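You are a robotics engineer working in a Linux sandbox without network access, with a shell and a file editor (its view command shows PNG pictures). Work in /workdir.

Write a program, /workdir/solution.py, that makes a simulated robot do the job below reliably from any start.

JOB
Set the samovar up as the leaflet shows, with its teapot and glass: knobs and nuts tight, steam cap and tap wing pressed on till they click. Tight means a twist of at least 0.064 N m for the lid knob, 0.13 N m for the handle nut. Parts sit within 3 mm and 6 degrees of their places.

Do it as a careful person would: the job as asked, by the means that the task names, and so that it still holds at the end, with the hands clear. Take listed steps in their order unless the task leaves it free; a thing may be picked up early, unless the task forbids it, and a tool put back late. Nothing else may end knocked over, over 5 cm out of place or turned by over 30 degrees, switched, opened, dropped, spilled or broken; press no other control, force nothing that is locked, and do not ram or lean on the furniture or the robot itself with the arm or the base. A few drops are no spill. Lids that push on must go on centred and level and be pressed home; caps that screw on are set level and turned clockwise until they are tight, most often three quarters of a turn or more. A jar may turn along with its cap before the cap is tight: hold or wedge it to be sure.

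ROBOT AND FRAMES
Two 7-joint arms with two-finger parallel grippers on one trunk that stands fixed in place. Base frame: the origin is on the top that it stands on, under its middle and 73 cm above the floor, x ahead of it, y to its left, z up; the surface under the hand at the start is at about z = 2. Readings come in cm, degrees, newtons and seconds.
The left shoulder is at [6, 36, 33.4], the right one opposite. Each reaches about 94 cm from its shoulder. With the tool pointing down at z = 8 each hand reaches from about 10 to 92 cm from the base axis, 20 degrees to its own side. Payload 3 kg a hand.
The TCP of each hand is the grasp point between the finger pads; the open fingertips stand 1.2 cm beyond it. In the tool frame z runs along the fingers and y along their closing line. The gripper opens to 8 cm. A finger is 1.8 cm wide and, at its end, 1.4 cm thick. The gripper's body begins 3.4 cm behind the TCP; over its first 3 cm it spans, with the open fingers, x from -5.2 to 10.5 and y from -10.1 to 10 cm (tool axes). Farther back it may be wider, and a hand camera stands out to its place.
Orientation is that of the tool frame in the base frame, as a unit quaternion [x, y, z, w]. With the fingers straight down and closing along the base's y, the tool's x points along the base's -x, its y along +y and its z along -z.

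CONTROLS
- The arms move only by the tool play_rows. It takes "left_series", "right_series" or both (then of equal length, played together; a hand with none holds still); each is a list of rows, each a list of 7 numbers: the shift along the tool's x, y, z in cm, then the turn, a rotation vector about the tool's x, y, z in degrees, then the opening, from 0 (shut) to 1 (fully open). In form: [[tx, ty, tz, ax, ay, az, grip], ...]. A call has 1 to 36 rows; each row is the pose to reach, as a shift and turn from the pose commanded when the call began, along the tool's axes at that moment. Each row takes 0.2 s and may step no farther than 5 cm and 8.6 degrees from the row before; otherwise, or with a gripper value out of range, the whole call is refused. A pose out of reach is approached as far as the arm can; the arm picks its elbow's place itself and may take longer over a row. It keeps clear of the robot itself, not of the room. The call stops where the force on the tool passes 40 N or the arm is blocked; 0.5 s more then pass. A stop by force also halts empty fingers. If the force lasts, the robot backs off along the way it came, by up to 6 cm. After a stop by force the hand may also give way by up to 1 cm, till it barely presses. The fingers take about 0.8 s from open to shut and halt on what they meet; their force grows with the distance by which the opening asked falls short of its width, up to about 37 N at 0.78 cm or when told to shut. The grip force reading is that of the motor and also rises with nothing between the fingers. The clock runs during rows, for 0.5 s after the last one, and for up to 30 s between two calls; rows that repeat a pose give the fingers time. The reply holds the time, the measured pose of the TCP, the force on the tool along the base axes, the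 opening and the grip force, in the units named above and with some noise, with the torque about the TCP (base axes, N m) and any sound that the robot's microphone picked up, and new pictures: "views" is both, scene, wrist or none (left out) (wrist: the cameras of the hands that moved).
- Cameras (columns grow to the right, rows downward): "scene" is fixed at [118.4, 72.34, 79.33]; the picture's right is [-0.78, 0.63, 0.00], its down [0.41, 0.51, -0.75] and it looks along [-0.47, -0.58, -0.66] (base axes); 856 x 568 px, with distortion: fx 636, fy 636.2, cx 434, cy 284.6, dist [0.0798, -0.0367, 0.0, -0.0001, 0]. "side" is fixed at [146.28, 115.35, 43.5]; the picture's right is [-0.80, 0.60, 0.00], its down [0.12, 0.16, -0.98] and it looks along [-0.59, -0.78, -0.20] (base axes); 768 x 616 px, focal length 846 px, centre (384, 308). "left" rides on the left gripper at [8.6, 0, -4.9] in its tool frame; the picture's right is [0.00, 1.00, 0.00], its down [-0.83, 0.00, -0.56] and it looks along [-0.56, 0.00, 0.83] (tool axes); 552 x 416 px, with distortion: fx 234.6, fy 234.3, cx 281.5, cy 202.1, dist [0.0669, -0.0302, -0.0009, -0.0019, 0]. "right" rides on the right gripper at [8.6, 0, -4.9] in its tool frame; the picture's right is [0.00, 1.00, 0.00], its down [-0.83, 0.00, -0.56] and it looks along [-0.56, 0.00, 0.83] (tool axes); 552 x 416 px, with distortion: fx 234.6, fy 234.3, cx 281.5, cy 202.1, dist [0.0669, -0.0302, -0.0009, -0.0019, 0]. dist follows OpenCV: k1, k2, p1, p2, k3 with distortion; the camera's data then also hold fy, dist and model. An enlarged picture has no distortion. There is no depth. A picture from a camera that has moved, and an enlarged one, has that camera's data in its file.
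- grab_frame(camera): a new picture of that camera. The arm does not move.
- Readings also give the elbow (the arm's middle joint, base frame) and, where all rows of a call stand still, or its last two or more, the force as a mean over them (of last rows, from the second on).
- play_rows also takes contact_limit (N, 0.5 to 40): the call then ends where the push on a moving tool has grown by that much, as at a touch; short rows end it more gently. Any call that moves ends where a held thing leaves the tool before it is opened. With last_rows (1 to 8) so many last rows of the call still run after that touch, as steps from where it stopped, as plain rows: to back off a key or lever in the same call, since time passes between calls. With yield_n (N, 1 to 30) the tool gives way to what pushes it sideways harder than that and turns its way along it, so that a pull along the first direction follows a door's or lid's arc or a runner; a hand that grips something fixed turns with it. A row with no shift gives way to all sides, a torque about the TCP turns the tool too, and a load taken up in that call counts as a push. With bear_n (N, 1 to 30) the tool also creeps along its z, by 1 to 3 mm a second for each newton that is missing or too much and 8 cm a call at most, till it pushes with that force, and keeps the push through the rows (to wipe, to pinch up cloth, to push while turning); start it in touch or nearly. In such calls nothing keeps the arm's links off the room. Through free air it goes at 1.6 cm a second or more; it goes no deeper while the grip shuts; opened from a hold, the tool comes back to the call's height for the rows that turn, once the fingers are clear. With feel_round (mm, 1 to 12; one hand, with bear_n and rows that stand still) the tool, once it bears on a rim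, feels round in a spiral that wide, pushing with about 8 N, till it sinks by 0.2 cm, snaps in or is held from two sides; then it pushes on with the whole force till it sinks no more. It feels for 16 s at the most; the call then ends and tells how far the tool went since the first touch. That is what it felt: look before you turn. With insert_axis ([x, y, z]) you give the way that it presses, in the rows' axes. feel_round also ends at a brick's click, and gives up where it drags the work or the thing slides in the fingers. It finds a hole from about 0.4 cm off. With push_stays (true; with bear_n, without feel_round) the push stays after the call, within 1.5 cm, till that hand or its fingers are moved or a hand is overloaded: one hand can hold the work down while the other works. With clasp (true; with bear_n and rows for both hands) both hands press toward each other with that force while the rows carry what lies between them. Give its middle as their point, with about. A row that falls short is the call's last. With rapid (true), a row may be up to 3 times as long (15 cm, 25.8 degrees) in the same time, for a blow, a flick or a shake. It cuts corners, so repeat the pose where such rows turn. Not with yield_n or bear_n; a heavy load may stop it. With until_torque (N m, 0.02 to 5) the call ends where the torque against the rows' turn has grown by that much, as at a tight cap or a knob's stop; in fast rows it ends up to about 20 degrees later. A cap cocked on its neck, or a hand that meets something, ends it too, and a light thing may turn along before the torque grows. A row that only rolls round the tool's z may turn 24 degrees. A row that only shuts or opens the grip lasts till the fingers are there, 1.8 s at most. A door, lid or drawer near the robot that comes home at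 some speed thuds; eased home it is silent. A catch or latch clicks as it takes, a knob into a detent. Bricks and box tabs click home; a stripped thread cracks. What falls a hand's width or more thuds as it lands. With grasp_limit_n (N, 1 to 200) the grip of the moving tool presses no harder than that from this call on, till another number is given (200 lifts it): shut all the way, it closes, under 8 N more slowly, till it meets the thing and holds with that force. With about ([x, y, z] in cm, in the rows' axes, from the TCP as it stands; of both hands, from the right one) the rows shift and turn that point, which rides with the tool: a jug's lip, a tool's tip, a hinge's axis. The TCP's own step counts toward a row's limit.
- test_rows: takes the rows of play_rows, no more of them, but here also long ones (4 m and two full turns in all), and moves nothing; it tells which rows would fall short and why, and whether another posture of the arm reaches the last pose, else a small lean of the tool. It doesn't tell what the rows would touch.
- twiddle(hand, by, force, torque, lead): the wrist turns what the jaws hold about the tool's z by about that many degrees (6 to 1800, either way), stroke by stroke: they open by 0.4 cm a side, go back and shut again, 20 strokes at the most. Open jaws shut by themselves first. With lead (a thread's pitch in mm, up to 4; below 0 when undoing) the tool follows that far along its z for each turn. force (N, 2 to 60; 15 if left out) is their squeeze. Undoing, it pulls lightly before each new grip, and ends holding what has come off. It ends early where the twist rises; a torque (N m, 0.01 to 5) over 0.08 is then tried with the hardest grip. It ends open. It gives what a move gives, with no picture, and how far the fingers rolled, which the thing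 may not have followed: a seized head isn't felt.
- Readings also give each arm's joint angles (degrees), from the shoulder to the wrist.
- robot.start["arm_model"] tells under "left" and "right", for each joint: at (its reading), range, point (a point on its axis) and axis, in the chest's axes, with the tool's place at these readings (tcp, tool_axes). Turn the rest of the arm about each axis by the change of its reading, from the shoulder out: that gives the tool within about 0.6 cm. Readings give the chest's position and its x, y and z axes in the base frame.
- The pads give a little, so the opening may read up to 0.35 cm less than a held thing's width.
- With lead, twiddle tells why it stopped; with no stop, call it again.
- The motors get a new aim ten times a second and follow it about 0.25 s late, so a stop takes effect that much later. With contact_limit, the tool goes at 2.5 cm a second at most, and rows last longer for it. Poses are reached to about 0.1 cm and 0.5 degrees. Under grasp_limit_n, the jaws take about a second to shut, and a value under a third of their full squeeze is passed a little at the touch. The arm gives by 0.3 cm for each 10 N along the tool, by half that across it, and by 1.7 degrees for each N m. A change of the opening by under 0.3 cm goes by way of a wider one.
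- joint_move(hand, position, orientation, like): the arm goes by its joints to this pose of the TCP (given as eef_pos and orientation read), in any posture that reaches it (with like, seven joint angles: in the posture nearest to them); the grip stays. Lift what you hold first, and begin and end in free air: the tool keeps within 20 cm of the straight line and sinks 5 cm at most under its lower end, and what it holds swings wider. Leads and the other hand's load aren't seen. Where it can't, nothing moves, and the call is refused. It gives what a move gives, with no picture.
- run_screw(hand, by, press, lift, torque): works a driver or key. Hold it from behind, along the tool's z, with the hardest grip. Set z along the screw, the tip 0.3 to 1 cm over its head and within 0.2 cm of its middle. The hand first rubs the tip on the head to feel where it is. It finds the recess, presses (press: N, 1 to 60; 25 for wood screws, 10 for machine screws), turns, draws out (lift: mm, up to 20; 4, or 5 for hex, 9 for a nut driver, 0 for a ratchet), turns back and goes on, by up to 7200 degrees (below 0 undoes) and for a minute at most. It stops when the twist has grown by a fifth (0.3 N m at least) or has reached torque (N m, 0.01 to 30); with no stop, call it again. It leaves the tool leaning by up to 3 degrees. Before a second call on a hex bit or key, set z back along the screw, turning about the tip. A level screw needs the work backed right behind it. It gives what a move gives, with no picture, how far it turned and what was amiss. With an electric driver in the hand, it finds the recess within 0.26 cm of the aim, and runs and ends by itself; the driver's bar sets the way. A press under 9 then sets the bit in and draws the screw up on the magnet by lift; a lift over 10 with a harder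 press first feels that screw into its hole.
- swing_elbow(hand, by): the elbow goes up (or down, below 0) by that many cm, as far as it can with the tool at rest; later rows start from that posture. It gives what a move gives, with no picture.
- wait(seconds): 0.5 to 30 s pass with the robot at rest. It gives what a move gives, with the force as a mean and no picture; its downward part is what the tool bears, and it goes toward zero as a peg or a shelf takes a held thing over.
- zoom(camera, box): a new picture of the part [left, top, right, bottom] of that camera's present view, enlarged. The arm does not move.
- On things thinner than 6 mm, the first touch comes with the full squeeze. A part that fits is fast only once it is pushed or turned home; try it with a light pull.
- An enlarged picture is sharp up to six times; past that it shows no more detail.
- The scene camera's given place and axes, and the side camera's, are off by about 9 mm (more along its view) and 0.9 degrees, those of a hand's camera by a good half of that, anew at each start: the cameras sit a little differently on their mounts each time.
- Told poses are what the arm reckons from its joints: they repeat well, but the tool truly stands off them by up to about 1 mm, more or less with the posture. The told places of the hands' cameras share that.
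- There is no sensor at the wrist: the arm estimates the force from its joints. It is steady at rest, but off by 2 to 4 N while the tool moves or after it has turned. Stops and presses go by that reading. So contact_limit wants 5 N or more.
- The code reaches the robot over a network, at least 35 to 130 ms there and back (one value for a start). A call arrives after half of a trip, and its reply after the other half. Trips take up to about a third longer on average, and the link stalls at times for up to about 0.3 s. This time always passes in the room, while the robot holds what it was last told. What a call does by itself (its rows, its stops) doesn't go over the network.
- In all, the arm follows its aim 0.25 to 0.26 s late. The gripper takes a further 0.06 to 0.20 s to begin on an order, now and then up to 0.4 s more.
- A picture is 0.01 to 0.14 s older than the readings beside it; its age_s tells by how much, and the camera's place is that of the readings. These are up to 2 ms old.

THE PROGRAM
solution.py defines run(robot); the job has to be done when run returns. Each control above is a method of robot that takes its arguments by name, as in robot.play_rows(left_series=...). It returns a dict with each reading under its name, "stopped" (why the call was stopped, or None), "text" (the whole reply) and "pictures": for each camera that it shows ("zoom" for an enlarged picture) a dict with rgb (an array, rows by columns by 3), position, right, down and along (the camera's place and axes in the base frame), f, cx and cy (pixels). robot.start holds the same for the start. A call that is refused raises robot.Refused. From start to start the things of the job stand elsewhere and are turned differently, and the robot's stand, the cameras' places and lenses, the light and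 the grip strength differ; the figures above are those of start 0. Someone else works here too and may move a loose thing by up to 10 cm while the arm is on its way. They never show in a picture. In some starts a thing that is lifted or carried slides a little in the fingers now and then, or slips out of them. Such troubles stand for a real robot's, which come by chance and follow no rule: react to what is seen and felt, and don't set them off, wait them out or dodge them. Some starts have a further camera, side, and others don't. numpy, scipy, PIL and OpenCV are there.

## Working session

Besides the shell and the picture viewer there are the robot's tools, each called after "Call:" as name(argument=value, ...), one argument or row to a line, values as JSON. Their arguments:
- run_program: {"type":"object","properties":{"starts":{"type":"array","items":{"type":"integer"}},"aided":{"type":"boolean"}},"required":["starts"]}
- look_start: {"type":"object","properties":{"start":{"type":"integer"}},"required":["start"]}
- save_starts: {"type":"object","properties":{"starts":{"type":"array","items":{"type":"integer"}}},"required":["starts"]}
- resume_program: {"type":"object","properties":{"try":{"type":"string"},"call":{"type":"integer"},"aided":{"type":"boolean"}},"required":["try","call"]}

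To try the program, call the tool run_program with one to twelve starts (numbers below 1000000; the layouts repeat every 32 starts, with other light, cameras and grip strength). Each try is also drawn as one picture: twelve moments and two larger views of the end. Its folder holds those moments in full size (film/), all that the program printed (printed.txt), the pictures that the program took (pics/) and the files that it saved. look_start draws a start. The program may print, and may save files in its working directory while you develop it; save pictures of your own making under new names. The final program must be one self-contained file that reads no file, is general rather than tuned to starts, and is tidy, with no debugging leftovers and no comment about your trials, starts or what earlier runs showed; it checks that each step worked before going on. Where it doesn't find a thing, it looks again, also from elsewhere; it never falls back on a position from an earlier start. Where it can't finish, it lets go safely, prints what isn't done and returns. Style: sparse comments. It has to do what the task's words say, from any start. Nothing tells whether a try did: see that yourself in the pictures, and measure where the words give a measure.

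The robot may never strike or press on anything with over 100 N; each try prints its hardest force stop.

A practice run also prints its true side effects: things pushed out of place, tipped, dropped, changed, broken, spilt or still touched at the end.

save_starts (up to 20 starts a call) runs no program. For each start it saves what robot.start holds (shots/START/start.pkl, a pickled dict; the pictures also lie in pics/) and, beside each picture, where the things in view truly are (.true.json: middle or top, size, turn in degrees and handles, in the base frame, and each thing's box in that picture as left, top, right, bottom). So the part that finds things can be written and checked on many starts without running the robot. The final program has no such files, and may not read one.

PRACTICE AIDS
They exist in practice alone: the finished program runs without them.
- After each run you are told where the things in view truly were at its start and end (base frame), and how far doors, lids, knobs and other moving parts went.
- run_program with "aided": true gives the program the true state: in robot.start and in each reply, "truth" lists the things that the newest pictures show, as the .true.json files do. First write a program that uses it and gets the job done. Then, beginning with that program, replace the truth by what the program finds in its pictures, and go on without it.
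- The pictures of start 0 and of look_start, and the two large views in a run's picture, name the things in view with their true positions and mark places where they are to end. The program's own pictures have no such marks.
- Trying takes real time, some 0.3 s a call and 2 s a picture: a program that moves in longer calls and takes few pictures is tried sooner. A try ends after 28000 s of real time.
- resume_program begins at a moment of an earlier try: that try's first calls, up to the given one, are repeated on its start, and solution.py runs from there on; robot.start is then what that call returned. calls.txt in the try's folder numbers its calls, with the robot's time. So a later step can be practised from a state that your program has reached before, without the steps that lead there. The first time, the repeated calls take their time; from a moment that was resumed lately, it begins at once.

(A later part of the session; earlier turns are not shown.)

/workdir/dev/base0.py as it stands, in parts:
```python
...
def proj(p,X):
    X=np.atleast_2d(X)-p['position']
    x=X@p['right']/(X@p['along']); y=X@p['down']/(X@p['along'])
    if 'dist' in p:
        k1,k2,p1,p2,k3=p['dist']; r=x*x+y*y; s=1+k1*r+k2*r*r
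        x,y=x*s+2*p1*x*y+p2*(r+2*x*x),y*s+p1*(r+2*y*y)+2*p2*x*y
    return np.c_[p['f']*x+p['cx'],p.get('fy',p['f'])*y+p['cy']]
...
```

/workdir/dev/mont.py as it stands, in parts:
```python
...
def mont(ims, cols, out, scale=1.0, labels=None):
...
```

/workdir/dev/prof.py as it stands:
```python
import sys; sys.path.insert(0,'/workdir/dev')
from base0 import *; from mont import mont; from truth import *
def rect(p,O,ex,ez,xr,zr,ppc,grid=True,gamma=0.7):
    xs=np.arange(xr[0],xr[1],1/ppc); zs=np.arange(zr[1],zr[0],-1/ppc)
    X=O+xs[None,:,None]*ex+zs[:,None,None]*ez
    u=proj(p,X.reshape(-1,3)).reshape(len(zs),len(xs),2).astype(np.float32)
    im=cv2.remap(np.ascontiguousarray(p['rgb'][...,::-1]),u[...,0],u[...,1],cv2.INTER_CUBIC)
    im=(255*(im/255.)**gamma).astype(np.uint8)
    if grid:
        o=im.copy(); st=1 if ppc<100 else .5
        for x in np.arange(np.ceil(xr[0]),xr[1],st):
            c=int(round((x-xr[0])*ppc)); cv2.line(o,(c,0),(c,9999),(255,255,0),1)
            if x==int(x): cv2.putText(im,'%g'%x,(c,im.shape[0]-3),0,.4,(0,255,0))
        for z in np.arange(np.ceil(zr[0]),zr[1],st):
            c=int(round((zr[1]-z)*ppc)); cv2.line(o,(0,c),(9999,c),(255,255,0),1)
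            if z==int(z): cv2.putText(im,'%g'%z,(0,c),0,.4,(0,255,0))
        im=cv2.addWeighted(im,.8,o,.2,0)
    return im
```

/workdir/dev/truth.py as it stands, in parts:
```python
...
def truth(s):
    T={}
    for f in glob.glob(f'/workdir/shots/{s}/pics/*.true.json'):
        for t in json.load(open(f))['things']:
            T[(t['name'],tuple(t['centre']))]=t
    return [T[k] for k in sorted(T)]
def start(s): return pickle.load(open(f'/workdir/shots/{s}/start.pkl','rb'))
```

View /workdir/v/a.png

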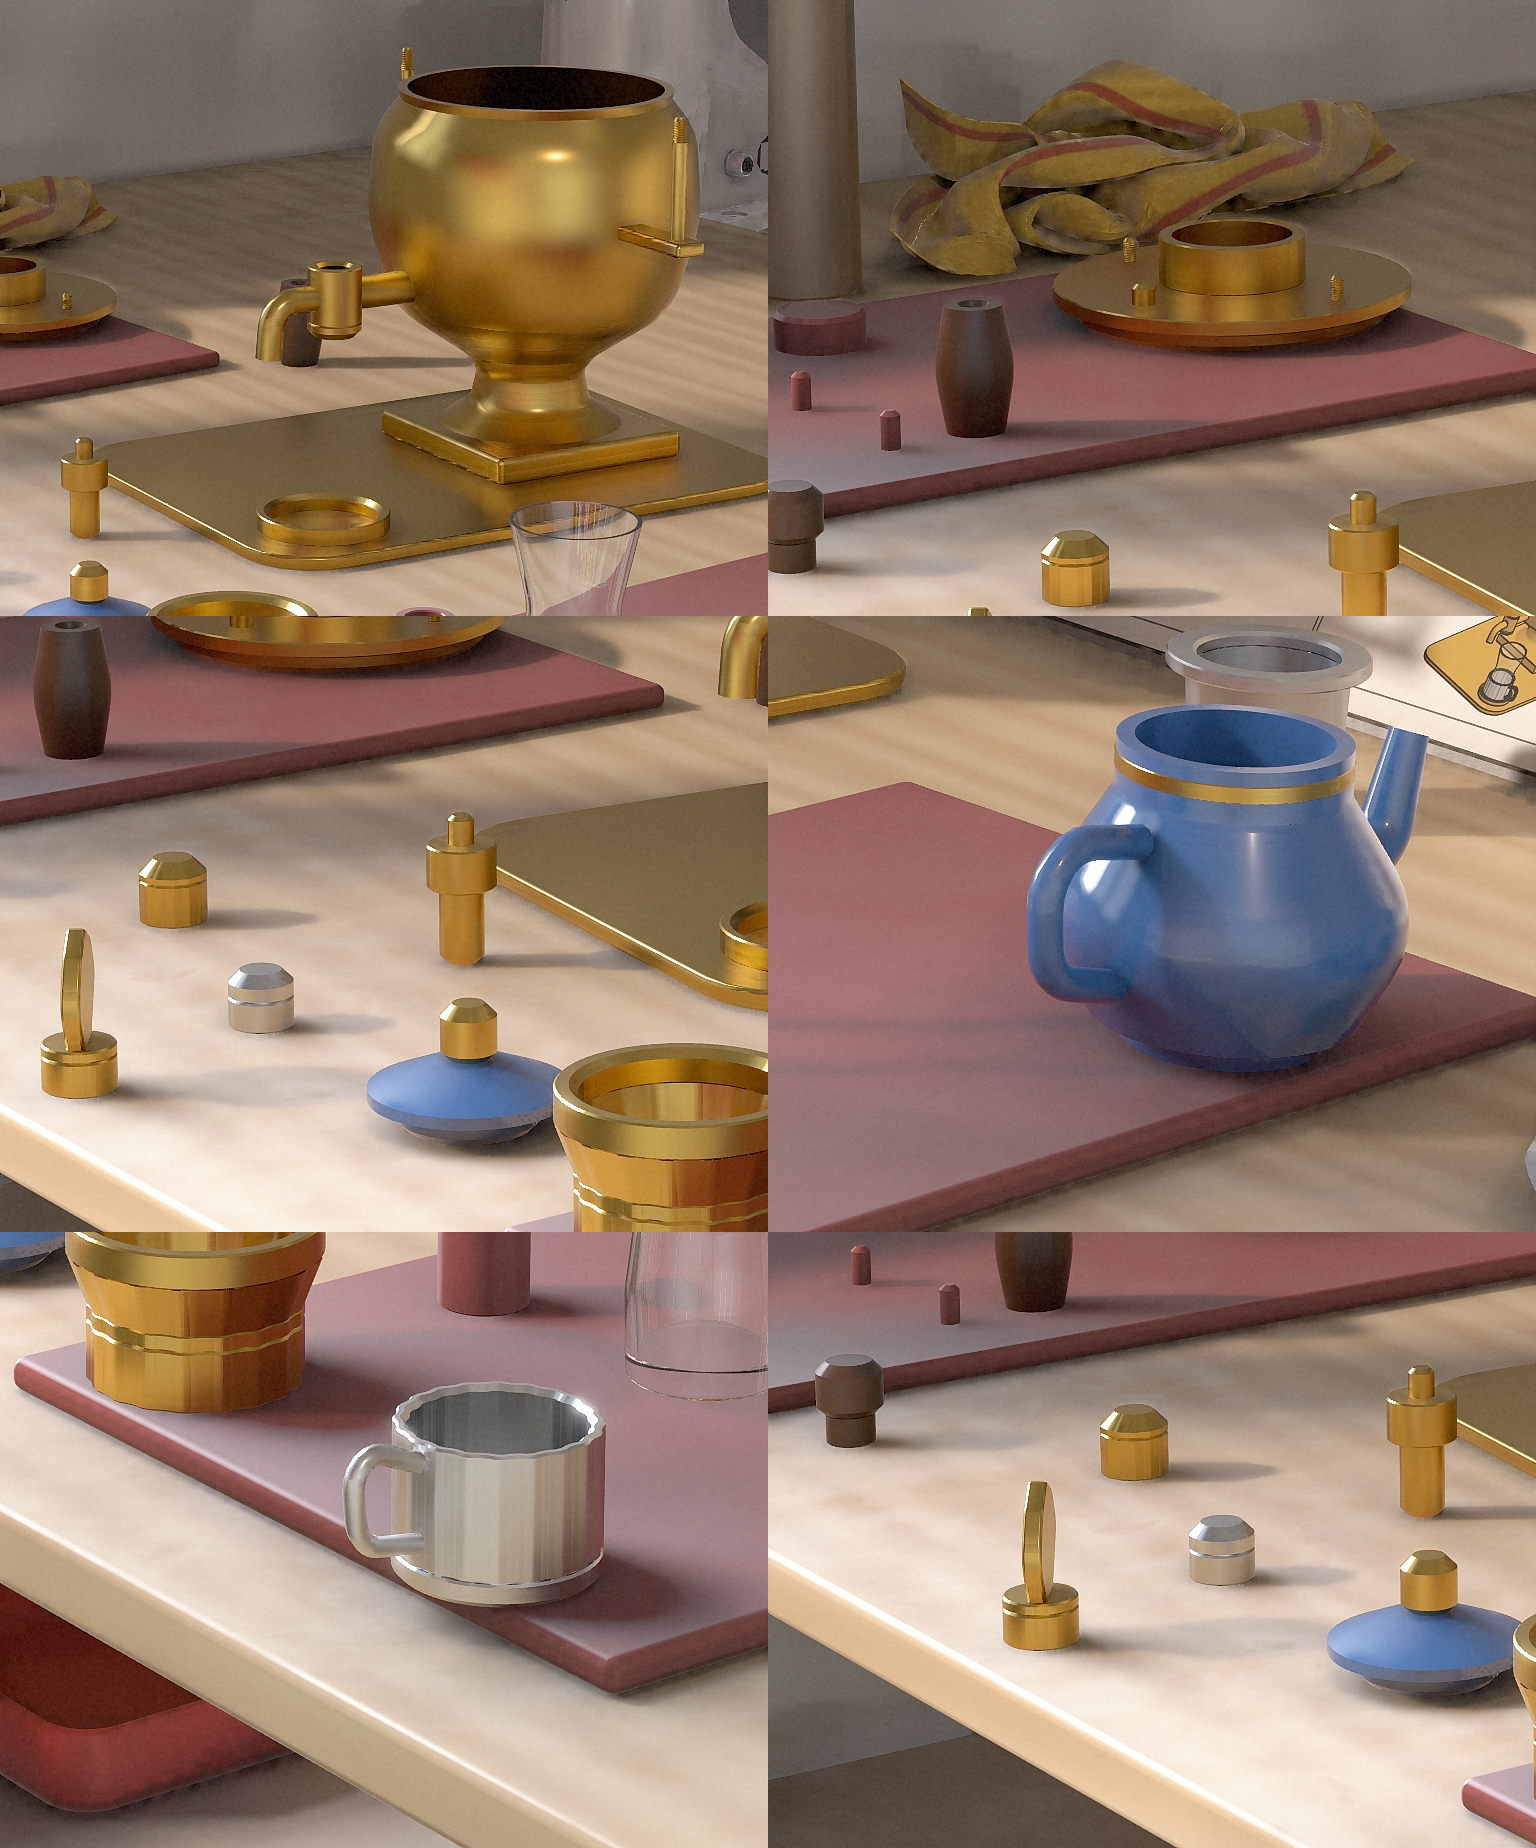

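View /workdir/v/b.png

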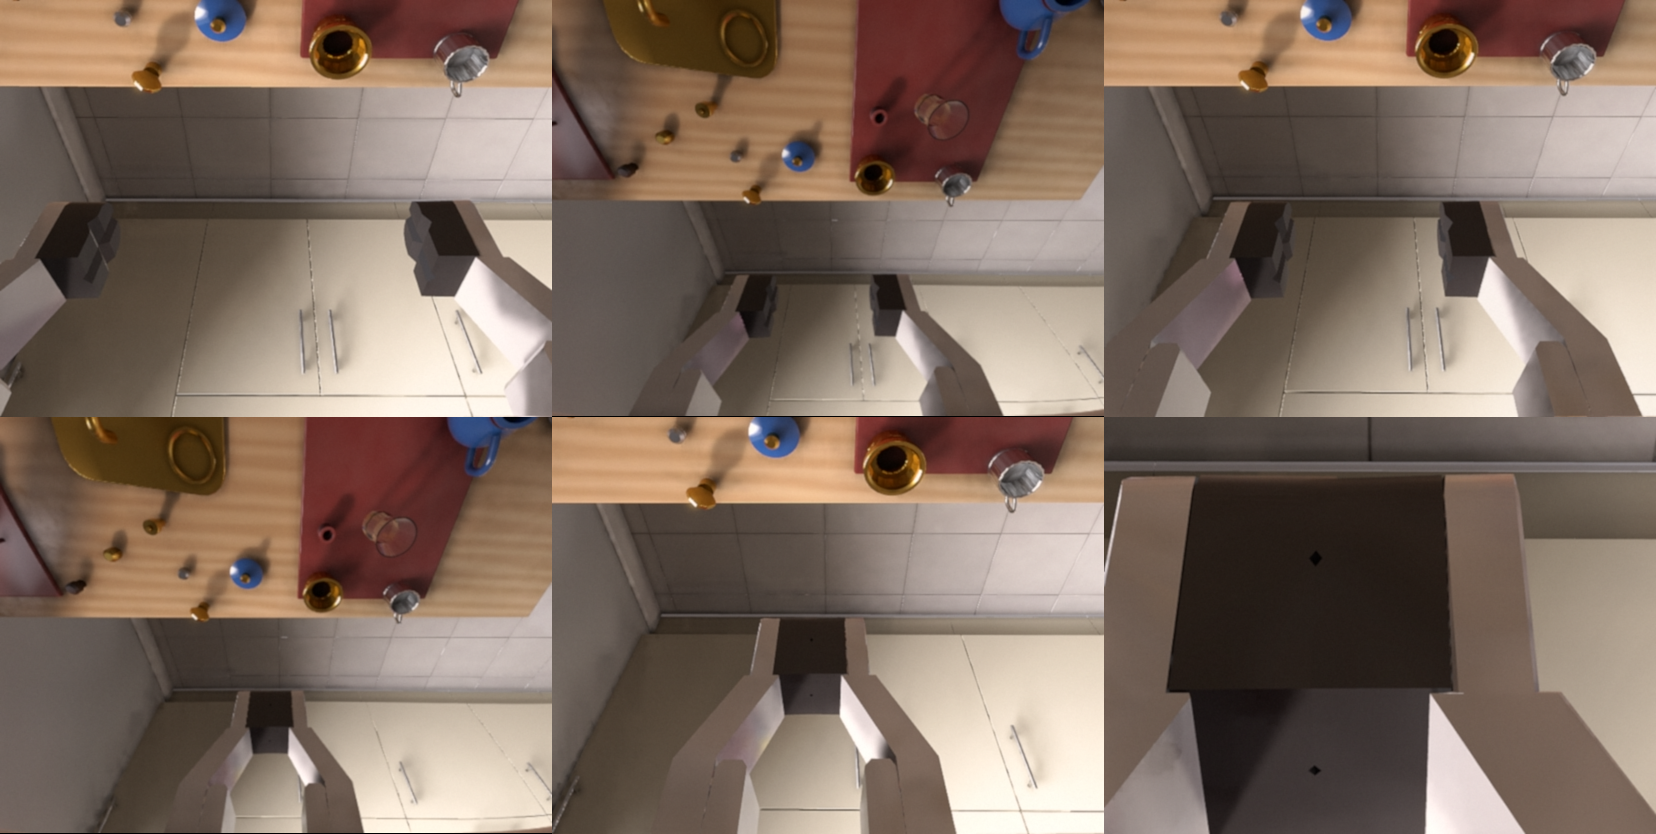

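```bash
cd /workdir; python3 - <<'E'
import sys; sys.path.insert(0,'dev')
from prof import *
ims=[]
for s in range(32):
    d=start(s); p=d['pictures']['scene']
    far=[]
    for t in truth(s):
        c=t['centre']; dl=np.hypot(c[0]-6,c[1]-36); dr=np.hypot(c[0]-6,c[1]+36)
        if min(dl,dr)>80: far.append((t['name'],round(float(dl),1),round(float(dr),1),t['tilt']))
    print(s,p['position'],d['chest position'],d['arm_model']['left']['point'][0],far)
    if s<12: ims.append(rect(p,np.array([0,0,2.]),np.array([0,1.,0]),np.array([-1.,0,0]),(-75,80),(-100,-5),3.6,grid=False))
mont(ims,3,'v/a.png',labels=list(range(12)))
E
```

```text
0 [118.4   72.34  79.33] [0.02, -0.01, 33.4] [6.0, 36.0, 0.0] [('lid knob', 89.8, 81.8, 0)]
1 [129.45  46.02  84.69] [-0.01, 0.01, 33.39] [6.0, 36.0, 0.0] [('handle grip', 87.9, 85.6, 0)]
2 [115.52 -45.7   98.27] [-0.01, -0.0, 33.41] [6.0, 36.0, 0.0] [('handle grip', 85.2, 80.9, 0), ('handle nut', 85.6, 88.5, 0), ('handle nut', 116.5, 80.6, 0), ('tap spindle', 83.7, 106.4, 0)]
3 [102.65 102.58  82.17] [0.01, 0.0, 33.4] [6.0, 36.0, 0.0] [('handle grip', 98.9, 82.8, 90), ('lid knob', 88.3, 88.0, 0), ('small teapot lid', 80.5, 95.5, 0)]
4 [122.29 -56.85  81.41] [-0.0, 0.0, 33.41] [6.0, 36.0, 0.0] [('handle nut', 94.3, 80.4, 90), ('handle nut', 90.2, 85.7, 0)]
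5 [114.12 -49.13  92.02] [-0.01, 0.0, 33.4] [6.0, 36.0, 0.0] [('glass holder', 81.2, 98.3, 12)]
6 [115.62  69.03  81.32] [-0.01, -0.01, 33.4] [6.0, 36.0, 0.0] [('glass holder', 80.5, 100.5, 20), ('handle nut', 88.0, 83.4, 0)]
7 [109.34  71.71  86.56] [0.01, 0.01, 33.39] [6.0, 36.0, 0.0] [('glass holder', 83.9, 91.2, 0), ('handle nut', 109.8, 81.5, 87)]
8 [111.56 -35.69 100.59] [-0.02, 0.01, 33.4] [6.0, 36.0, 0.0] [('handle nut', 103.4, 82.4, 0), ('lid knob', 93.8, 83.7, 0), ('tap spindle', 80.9, 106.8, 0)]
9 [129.11  68.42  73.73] [-0.01, 0.01, 33.4] [6.0, 36.0, 0.0] [('handle grip', 93.6, 81.5, 0), ('waisted tea glass', 80.3, 115.2, 0)]
10 [122.99  71.98  77.89] [-0.01, 0.01, 33.41] [6.0, 36.0, 0.0] [('glass holder', 80.2, 113.3, 20), ('handle grip', 91.3, 86.2, 0), ('handle nut', 87.5, 91.1, 0), ('lid knob', 102.2, 82.6, 0)]
11 [86.86 76.14 76.84] [0.0, 0.0, 33.4] [6.0, 36.0, 0.0] [('lid knob', 89.1, 83.8, 0)]
12 [105.01 -46.17 103.95] [-0.0, -0.01, 33.41] [6.0, 36.0, 0.0] [('fire tube', 86.5, 80.2, 0), ('glass holder', 80.7, 81.9, 0)]
13 [120.81 -45.45  97.24] [0.01, 0.0, 33.42] [6.0, 36.0, 0.0] [('waisted tea glass', 82.6, 87.7, 0)]
14 [128.89  93.22 111.15] [0.01, 0.01, 33.4] [6.0, 36.0, 0.0] [('handle nut', 89.7, 83.9, 0)]
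15 [124.35  59.63  79.99] [0.01, -0.02, 33.4] [6.0, 36.0, 0.0] [('glass holder', 87.9, 93.1, 0), ('handle grip', 91.4, 83.0, 0), ('tea strainer', 83.0, 97.7, 17)]
16 [140.21  76.73 110.05] [-0.03, 0.0, 33.41] [6.0, 36.0, 0.0] [('glass holder', 82.0, 113.2, 16), ('handle grip', 80.1, 90.3, 0), ('handle grip', 90.0, 85.0, 0)]
17 [126.56  82.11 121.73] [0.0, 0.04, 33.39] [6.0, 36.0, 0.0] [('handle grip', 90.9, 85.2, 0), ('handle nut', 101.3, 83.8, 0)]
18 [123.12  68.64  70.81] [-0.0, 0.02, 33.4] [6.0, 36.0, 0.0] [('handle nut', 81.3, 90.3, 0), ('handle nut', 86.6, 93.8, 0), ('tap spindle', 81.8, 96.2, 0)]
19 [135.17 105.37 150.32] [0.0, -0.01, 33.4] [6.0, 36.0, 0.0] [('glass holder', 81.9, 96.8, 0), ('handle grip', 98.8, 84.6, 0), ('handle nut', 87.7, 85.4, 0)]
20 [123.01 103.22  96.33] [0.01, 0.01, 33.4] [6.0, 36.0, 0.0] [('fire tube', 92.3, 85.0, 0)]
21 [111.66 -41.67 100.41] [0.01, -0.0, 33.39] [6.0, 36.0, 0.0] [('lid knob', 84.8, 85.8, 0)]
22 [123.17 -45.47  85.09] [0.0, 0.0, 33.41] [6.0, 36.0, 0.0] [('lid knob', 95.8, 84.5, 90), ('tap spindle', 85.6, 89.9, 0)]
23 [130.93  67.06  80.15] [0.0, -0.01, 33.41] [6.0, 36.0, 0.0] [('small teapot lid', 80.9, 97.0, 0), ('tap spindle', 82.8, 105.2, 0), ('tea strainer', 84.2, 92.1, 0)]
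24 [105.11 -45.88  99.4 ] [-0.01, -0.03, 33.39] [6.0, 36.0, 0.0] [('glass holder', 80.2, 114.6, 15)]
25 [125.39  82.   119.06] [-0.02, 0.0, 33.42] [6.0, 36.0, 0.0] [('handle grip', 96.2, 80.8, 0), ('handle grip', 102.1, 82.6, 0), ('lid knob', 80.6, 82.9, 0), ('lid knob', 85.4, 80.4, 0)]
26 [104.41  99.04 112.35] [-0.0, -0.0, 33.38] [6.0, 36.0, 0.0] [('handle nut', 90.3, 86.9, 0), ('handle nut', 109.8, 81.5, 0), ('tea strainer', 84.4, 90.5, 0)]
27 [109.7   69.04  99.97] [-0.01, 0.01, 33.38] [6.0, 36.0, 0.0] [('lid knob', 83.3, 81.2, 0), ('small teapot lid', 82.9, 91.2, 0)]
28 [116.3  -11.48 143.73] [0.01, 0.01, 33.39] [6.0, 36.0, 0.0] [('fire tube', 90.0, 87.4, 0), ('tap spindle', 82.7, 94.7, 0)]
29 [101.3   57.32 100.95] [0.01, 0.01, 33.4] [6.0, 36.0, 0.0] [('fire tube', 88.9, 81.6, 0), ('handle nut', 86.2, 86.0, 0), ('waisted tea glass', 80.3, 95.9, 87)]
30 [120.13  72.09  71.71] [0.01, 0.01, 33.41] [6.0, 36.0, 0.0] [('lid knob', 88.6, 83.4, 0)]
31 [102.97 114.88  91.55] [-0.0, 0.01, 33.42] [6.0, 36.0, 0.0] [('glass holder', 81.1, 108.1, 13), ('handle grip', 89.0, 81.4, 0), ('lid knob', 103.1, 83.1, 0), ('tea strainer', 80.5, 90.3, 0)]
```

View /workdir/v/a.png

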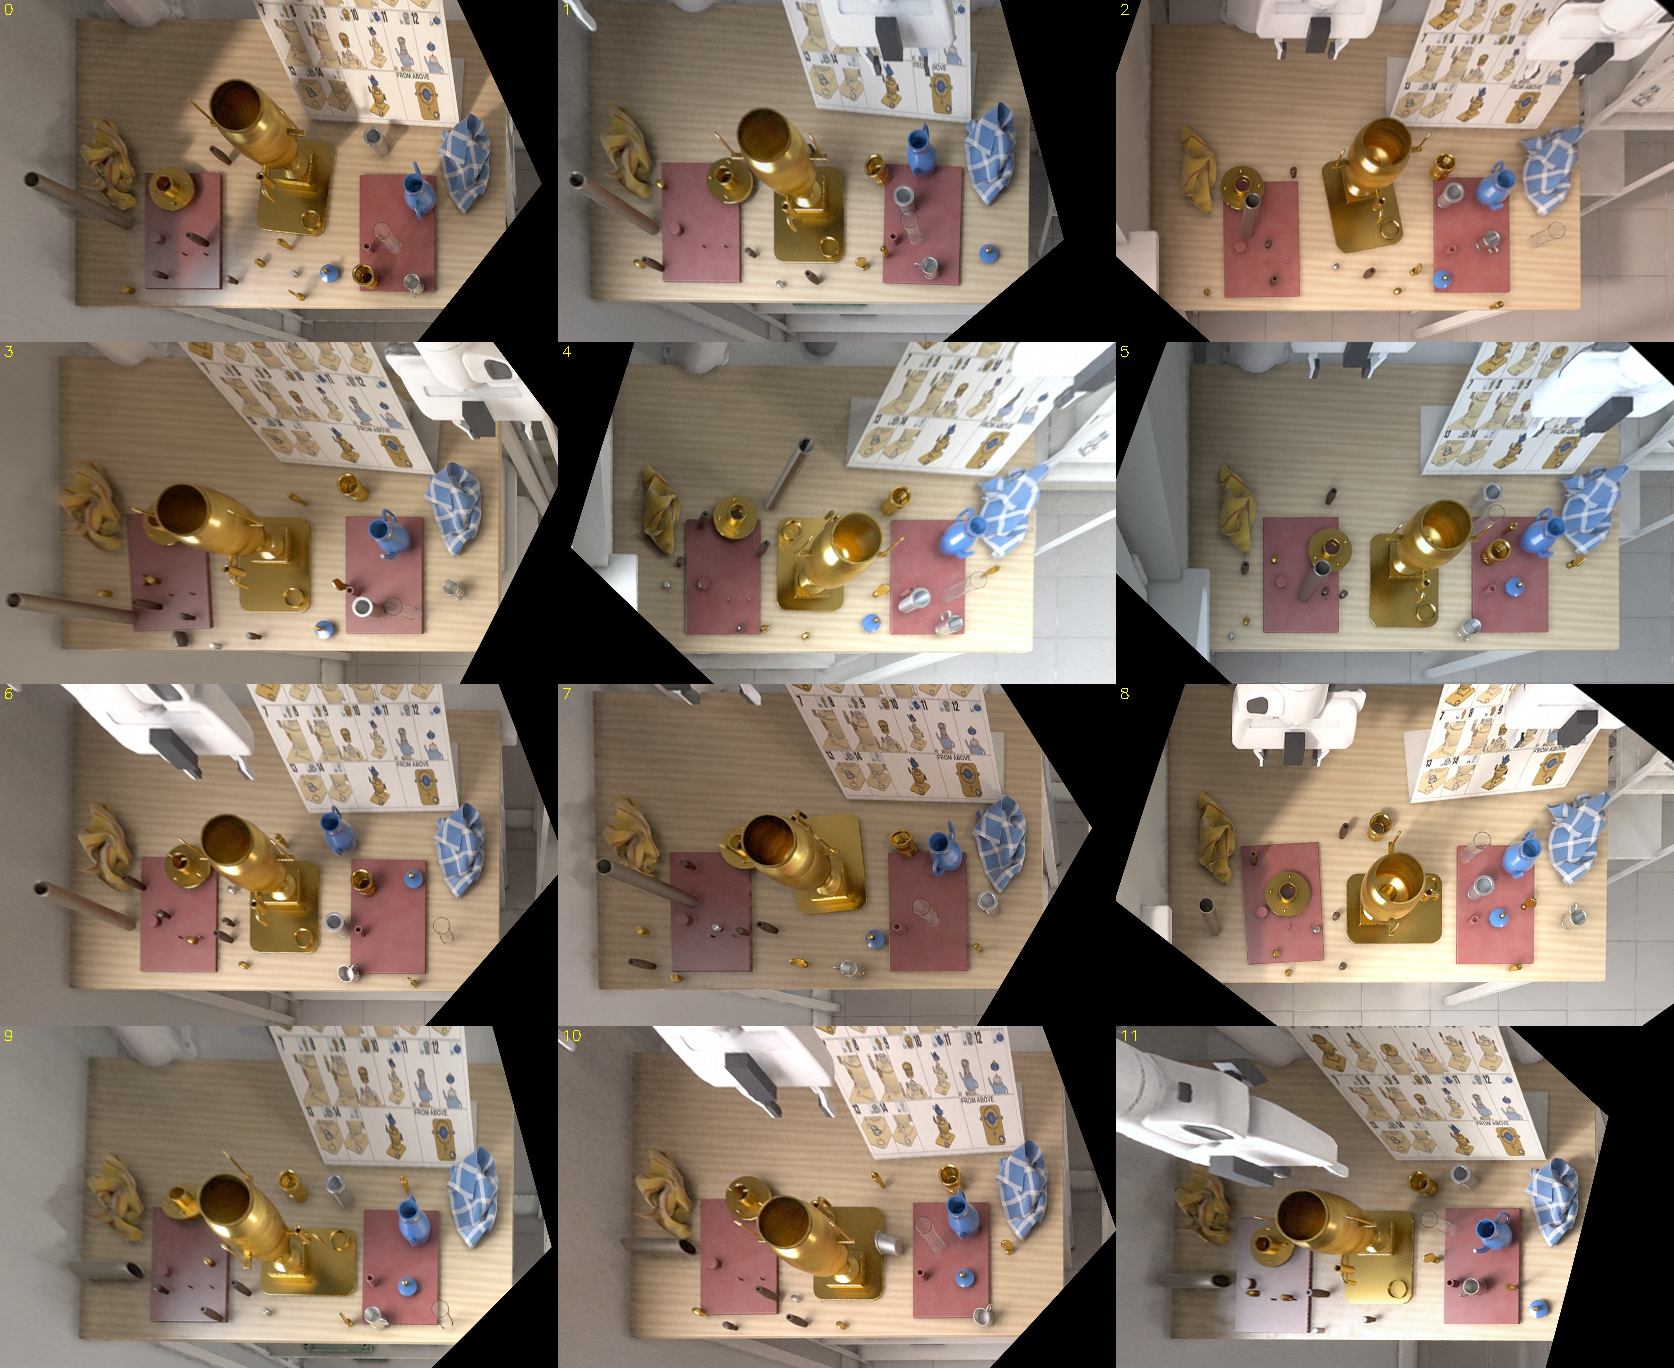

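```bash
cd /workdir; python3 - <<'E'
import sys; sys.path.insert(0,'dev')
from prof import *
from scipy.optimize import least_squares
def J(f):
    d=json.load(open(f)); return {k:np.array(v) if isinstance(v,list) else v for k,v in d.items()}
S=lambda s:J(f'shots/{s}/pics/000_scene.json')
obs={'TL':[(1,611,53),(2,1163-856,41),(3,573,683-568),(4,1181-856,631-568),(5,347,1160-1136),(6,1436-856,1249-1136)],
'TR':[(6,1662-856,1344-1136),(1,855,141)],
'BL':[(1,541,205),(2,1209-856,182),(3,496,811-568),(4,1230-856,785-568),(5,404,1303-1136),(6,1371-856,1388-1136)],
'BR':[(1,759,311),(3,612,945-568),(6,1569-856,1497-1136)]}
for k,o in obs.items():
    r=least_squares(lambda X:np.concatenate([proj(S(s),X)[0]-[u,v] for s,u,v in o]),[30,30,10.]); print(k,r.x,r.fun.round())
E
```

```text
TL [24.96719621  5.45403018 29.14397309] [ 22.  20.  21.   2.  -4.  -0.  -4.  -4. -24.   1. -17. -17.]
TR [-44.19269135  38.60716705  -9.76174983] [  3. -12.  -2.  12.]
BL [38.80580334  3.90231551  2.60184259] [ 20.  21.  24.  -4.  -2.   2.  -1.  -3. -28.   6. -18. -22.]
BR [3.63495557e+01 4.54746694e+01 1.16007274e-02] [ 21.  20.  21.   1. -42. -20.]
```

Call:
save_starts(
  starts=[32,1001,50002],
)

```text
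shots/32: start.pkl, pics/000_scene.true.json, pics/000_right.true.json, pics/000_left.true.json, pics/000_side.true.json
shots/1001: start.pkl, pics/000_scene.true.json, pics/000_right.true.json, pics/000_left.true.json, pics/000_side.true.json
shots/50002: start.pkl, pics/000_scene.true.json, pics/000_right.true.json, pics/000_left.true.json, pics/000_side.true.json
```

```bash
cd /workdir; python3 - <<'E'
import sys; sys.path.insert(0,'dev')
from prof import *
for s in (32,1001,50002):
    a,b=truth(s),truth(s%32)
    print(s,[(x['name'],x['centre'],y['centre'],x['yaw'],y['yaw']) for x,y in zip(a,b) if x['centre']!=y['centre'] or x['yaw']!=y['yaw']])
    for k in (s,s%32):
        d=start(k); print(list(d['pictures']),d['left_eef_pos'],{c:(p['position'],p['f'],p['cx'],p['cy'],p.get('dist'),p['rgb'].shape) for c,p in d['pictures'].items() if c in('left','scene')})
E
```

```text
32 []
['scene', 'right', 'left', 'side'] [49.09, 25.48, 37.66] {'scene': (array([129.32,  75.98, 121.7 ]), 744.7, 434.0, 284.6, array([ 0.0798, -0.0367,  0.    , -0.0001,  0.    ]), (568, 856, 3)), 'left': (array([40.47, 25.49, 42.56]), 234.6, 281.5, 202.1, array([ 0.0669, -0.0302, -0.0009, -0.0019,  0.    ]), (416, 552, 3))}
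['scene', 'right', 'left', 'side'] [48.93, 29.48, 34.02] {'scene': (array([118.4 ,  72.34,  79.33]), 636.0, 434.0, 284.6, array([ 0.0798, -0.0367,  0.    , -0.0001,  0.    ]), (568, 856, 3)), 'left': (array([40.35, 29.45, 38.91]), 234.6, 281.5, 202.1, array([ 0.0669, -0.0302, -0.0009, -0.0019,  0.    ]), (416, 552, 3))}
1001 []
['scene', 'right', 'left', 'side'] [59.82, 30.97, 32.87] {'scene': (array([ 92.27,  10.49, 122.86]), 654.1, 434.0, 284.6, array([ 0.0798, -0.0367,  0.    , -0.0001,  0.    ]), (568, 856, 3)), 'left': (array([51.24, 30.97, 37.73]), 234.6, 281.5, 202.1, array([ 0.0669, -0.0302, -0.0009, -0.0019,  0.    ]), (416, 552, 3))}
['scene', 'right', 'left', 'side'] [50.5, 25.55, 39.39] {'scene': (array([129.11,  68.42,  73.73]), 589.7, 434.0, 284.6, array([ 0.0798, -0.0367,  0.    , -0.0001,  0.    ]), (568, 856, 3)), 'left': (array([41.92, 25.54, 44.27]), 234.6, 281.5, 202.1, array([ 0.0669, -0.0302, -0.0009, -0.0019,  0.    ]), (416, 552, 3))}
50002 [('glass holder', [83.7, 31.6, 4.6], [83.7, 31.5, 4.6], 67.0, 67.0), ('small teapot', [58.6, 40.7, 6.3], [58.7, 40.7, 6.3], -1.0, -1.0), ('waisted tea glass', [74.3, 21.6, 5.6], [74.3, 21.6, 5.6], -95.0, -96.0)]
['scene', 'right', 'left', 'side'] [56.52, 18.84, 33.57] {'scene': (array([125.61,  67.97, 122.2 ]), 732.6, 434.0, 284.6, array([ 0.0798, -0.0367,  0.    , -0.0001,  0.    ]), (568, 856, 3)), 'left': (array([47.89, 18.84, 38.41]), 234.6, 281.5, 202.1, array([ 0.0669, -0.0302, -0.0009, -0.0019,  0.    ]), (416, 552, 3))}
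['scene', 'right', 'left', 'side'] [58.48, 20.13, 33.21] {'scene': (array([123.12,  68.64,  70.81]), 629.3, 434.0, 284.6, array([ 0.0798, -0.0367,  0.    , -0.0001,  0.    ]), (568, 856, 3)), 'left': (array([49.89, 20.07, 38.09]), 234.6, 281.5, 202.1, array([ 0.0669, -0.0302, -0.0009, -0.0019,  0.    ]), (416, 552, 3))}
```

```bash
cd /workdir; cat > dev/m1.py <<'E'
import sys; sys.path.insert(0,'dev')
from prof import *
from scipy.optimize import least_squares
L=pickle.load(open('runs/004_start0/log.pkl','rb'))
# top centres picked in zooms -> side camera pose
obs=[(5,[73.9,5.6,6.1],461,815-616),(5,[78.3,-2.3,3.8],173,857-616),(5,[81.2,16.9,5.1],468,1003-616),(2,[73.2,-17,6.8],974-768,303),(2,[58.8,-25.2,5.6],1232-768,235),
(6,[61.9,43,9.8],1235-768,739-616),(6,[46.7,30.9,6.4],1269-768,653-616),(15,[83.4,-9.5,4.4],849-768,1360-1232),(5,[83.1,28.4,6.6],680,1084-616)]
obs=[o for o in obs if o[1][0]!=61.9]
def adj(p,v):
    q=dict(p); R=Rot.from_rotvec(v[3:]).as_matrix(); q['position']=p['position']+v[:3]
    for k in('right','down','along'): q[k]=R@p[k]
    return q
r=least_squares(lambda v:np.r_[np.concatenate([proj(adj(L[i],v),X)[0]-[a,b] for i,X,a,b in obs]),v[:3]*1.5,v[3:]*100],np.zeros(6))
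V=r.x
def view(i,O,xr,zr,ppc):
    p=adj(L[i],V); O=np.array(O,float); d=O-p['position']; ex=np.cross(d,[0,0,1]); ex/=np.linalg.norm(ex)
    return rect(p,O,ex,np.array([0,0,1.]),xr,zr,ppc)
def hit(i,u,v,z):
    p=adj(L[i],V); d=p['along']+p['right']*(u-p['cx'])/p['f']+p['down']*(v-p['cy'])/p['f']; return p['position']+d*(z-p['position'][2])/d[2]
if __name__=='__main__':
    print(V,r.fun.round(1))
    cap=hit(15,1222-768,1576-1232,2); wing=hit(15,1041-768,1639-1232,2); print(cap,wing)
    a=(-1.5,1.5)
    mont([view(5,[73.9,5.6,2],a,(-.4,4.6),160),view(3,[73.2,-17,2.8],a,(-.4,4.6),160),view(15,wing,a,(-.4,4.6),160),
     view(14,[78.3,-2.3,2],a,(-.4,2.7),160),view(11,[83.4,-9.5,2],a,(-.4,2.7),160),view(15,cap,a,(-.4,2.7),160)],3,'v/a.png')
    cv2.imwrite('v/a.png',cv2.imread('v/a.png')[:1300])
    a=(-3.2,3.2)
    mont([view(4,[83.1,28.4,2.8],a,(-1,5.2),101),view(8,[81.2,16.9,2],a,(-1,5.2),101),view(7,[46.7,30.9,2],a,(-1,5.2),101),
       view(9,[84.65,40.93,2.8],a,(-1,5.2),101),view(10,[73.9,35.2,2.8],(-4,4),(-1,8),70),view(6,[62.1,43,2.8],(-4.6,4.6),(-1,8),70)],3,'v/b.png')
E
python3 dev/m1.py
```

```text
[ 0.12636811  0.49826363 -0.36861179  0.00320842 -0.00168263  0.01739158] [ 0.3 -0.5 -0.5 -0.1 -0.6  0.5 -0.1  1.2  0.7 -1.5 -0.2  0.5 -0.3  0.7
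  0.8 -0.8  0.2  0.7 -0.6  0.3 -0.2  1.7]
[81.20106354  7.12998156  2.        ] [87.53997989  8.83769462  2.        ]
```

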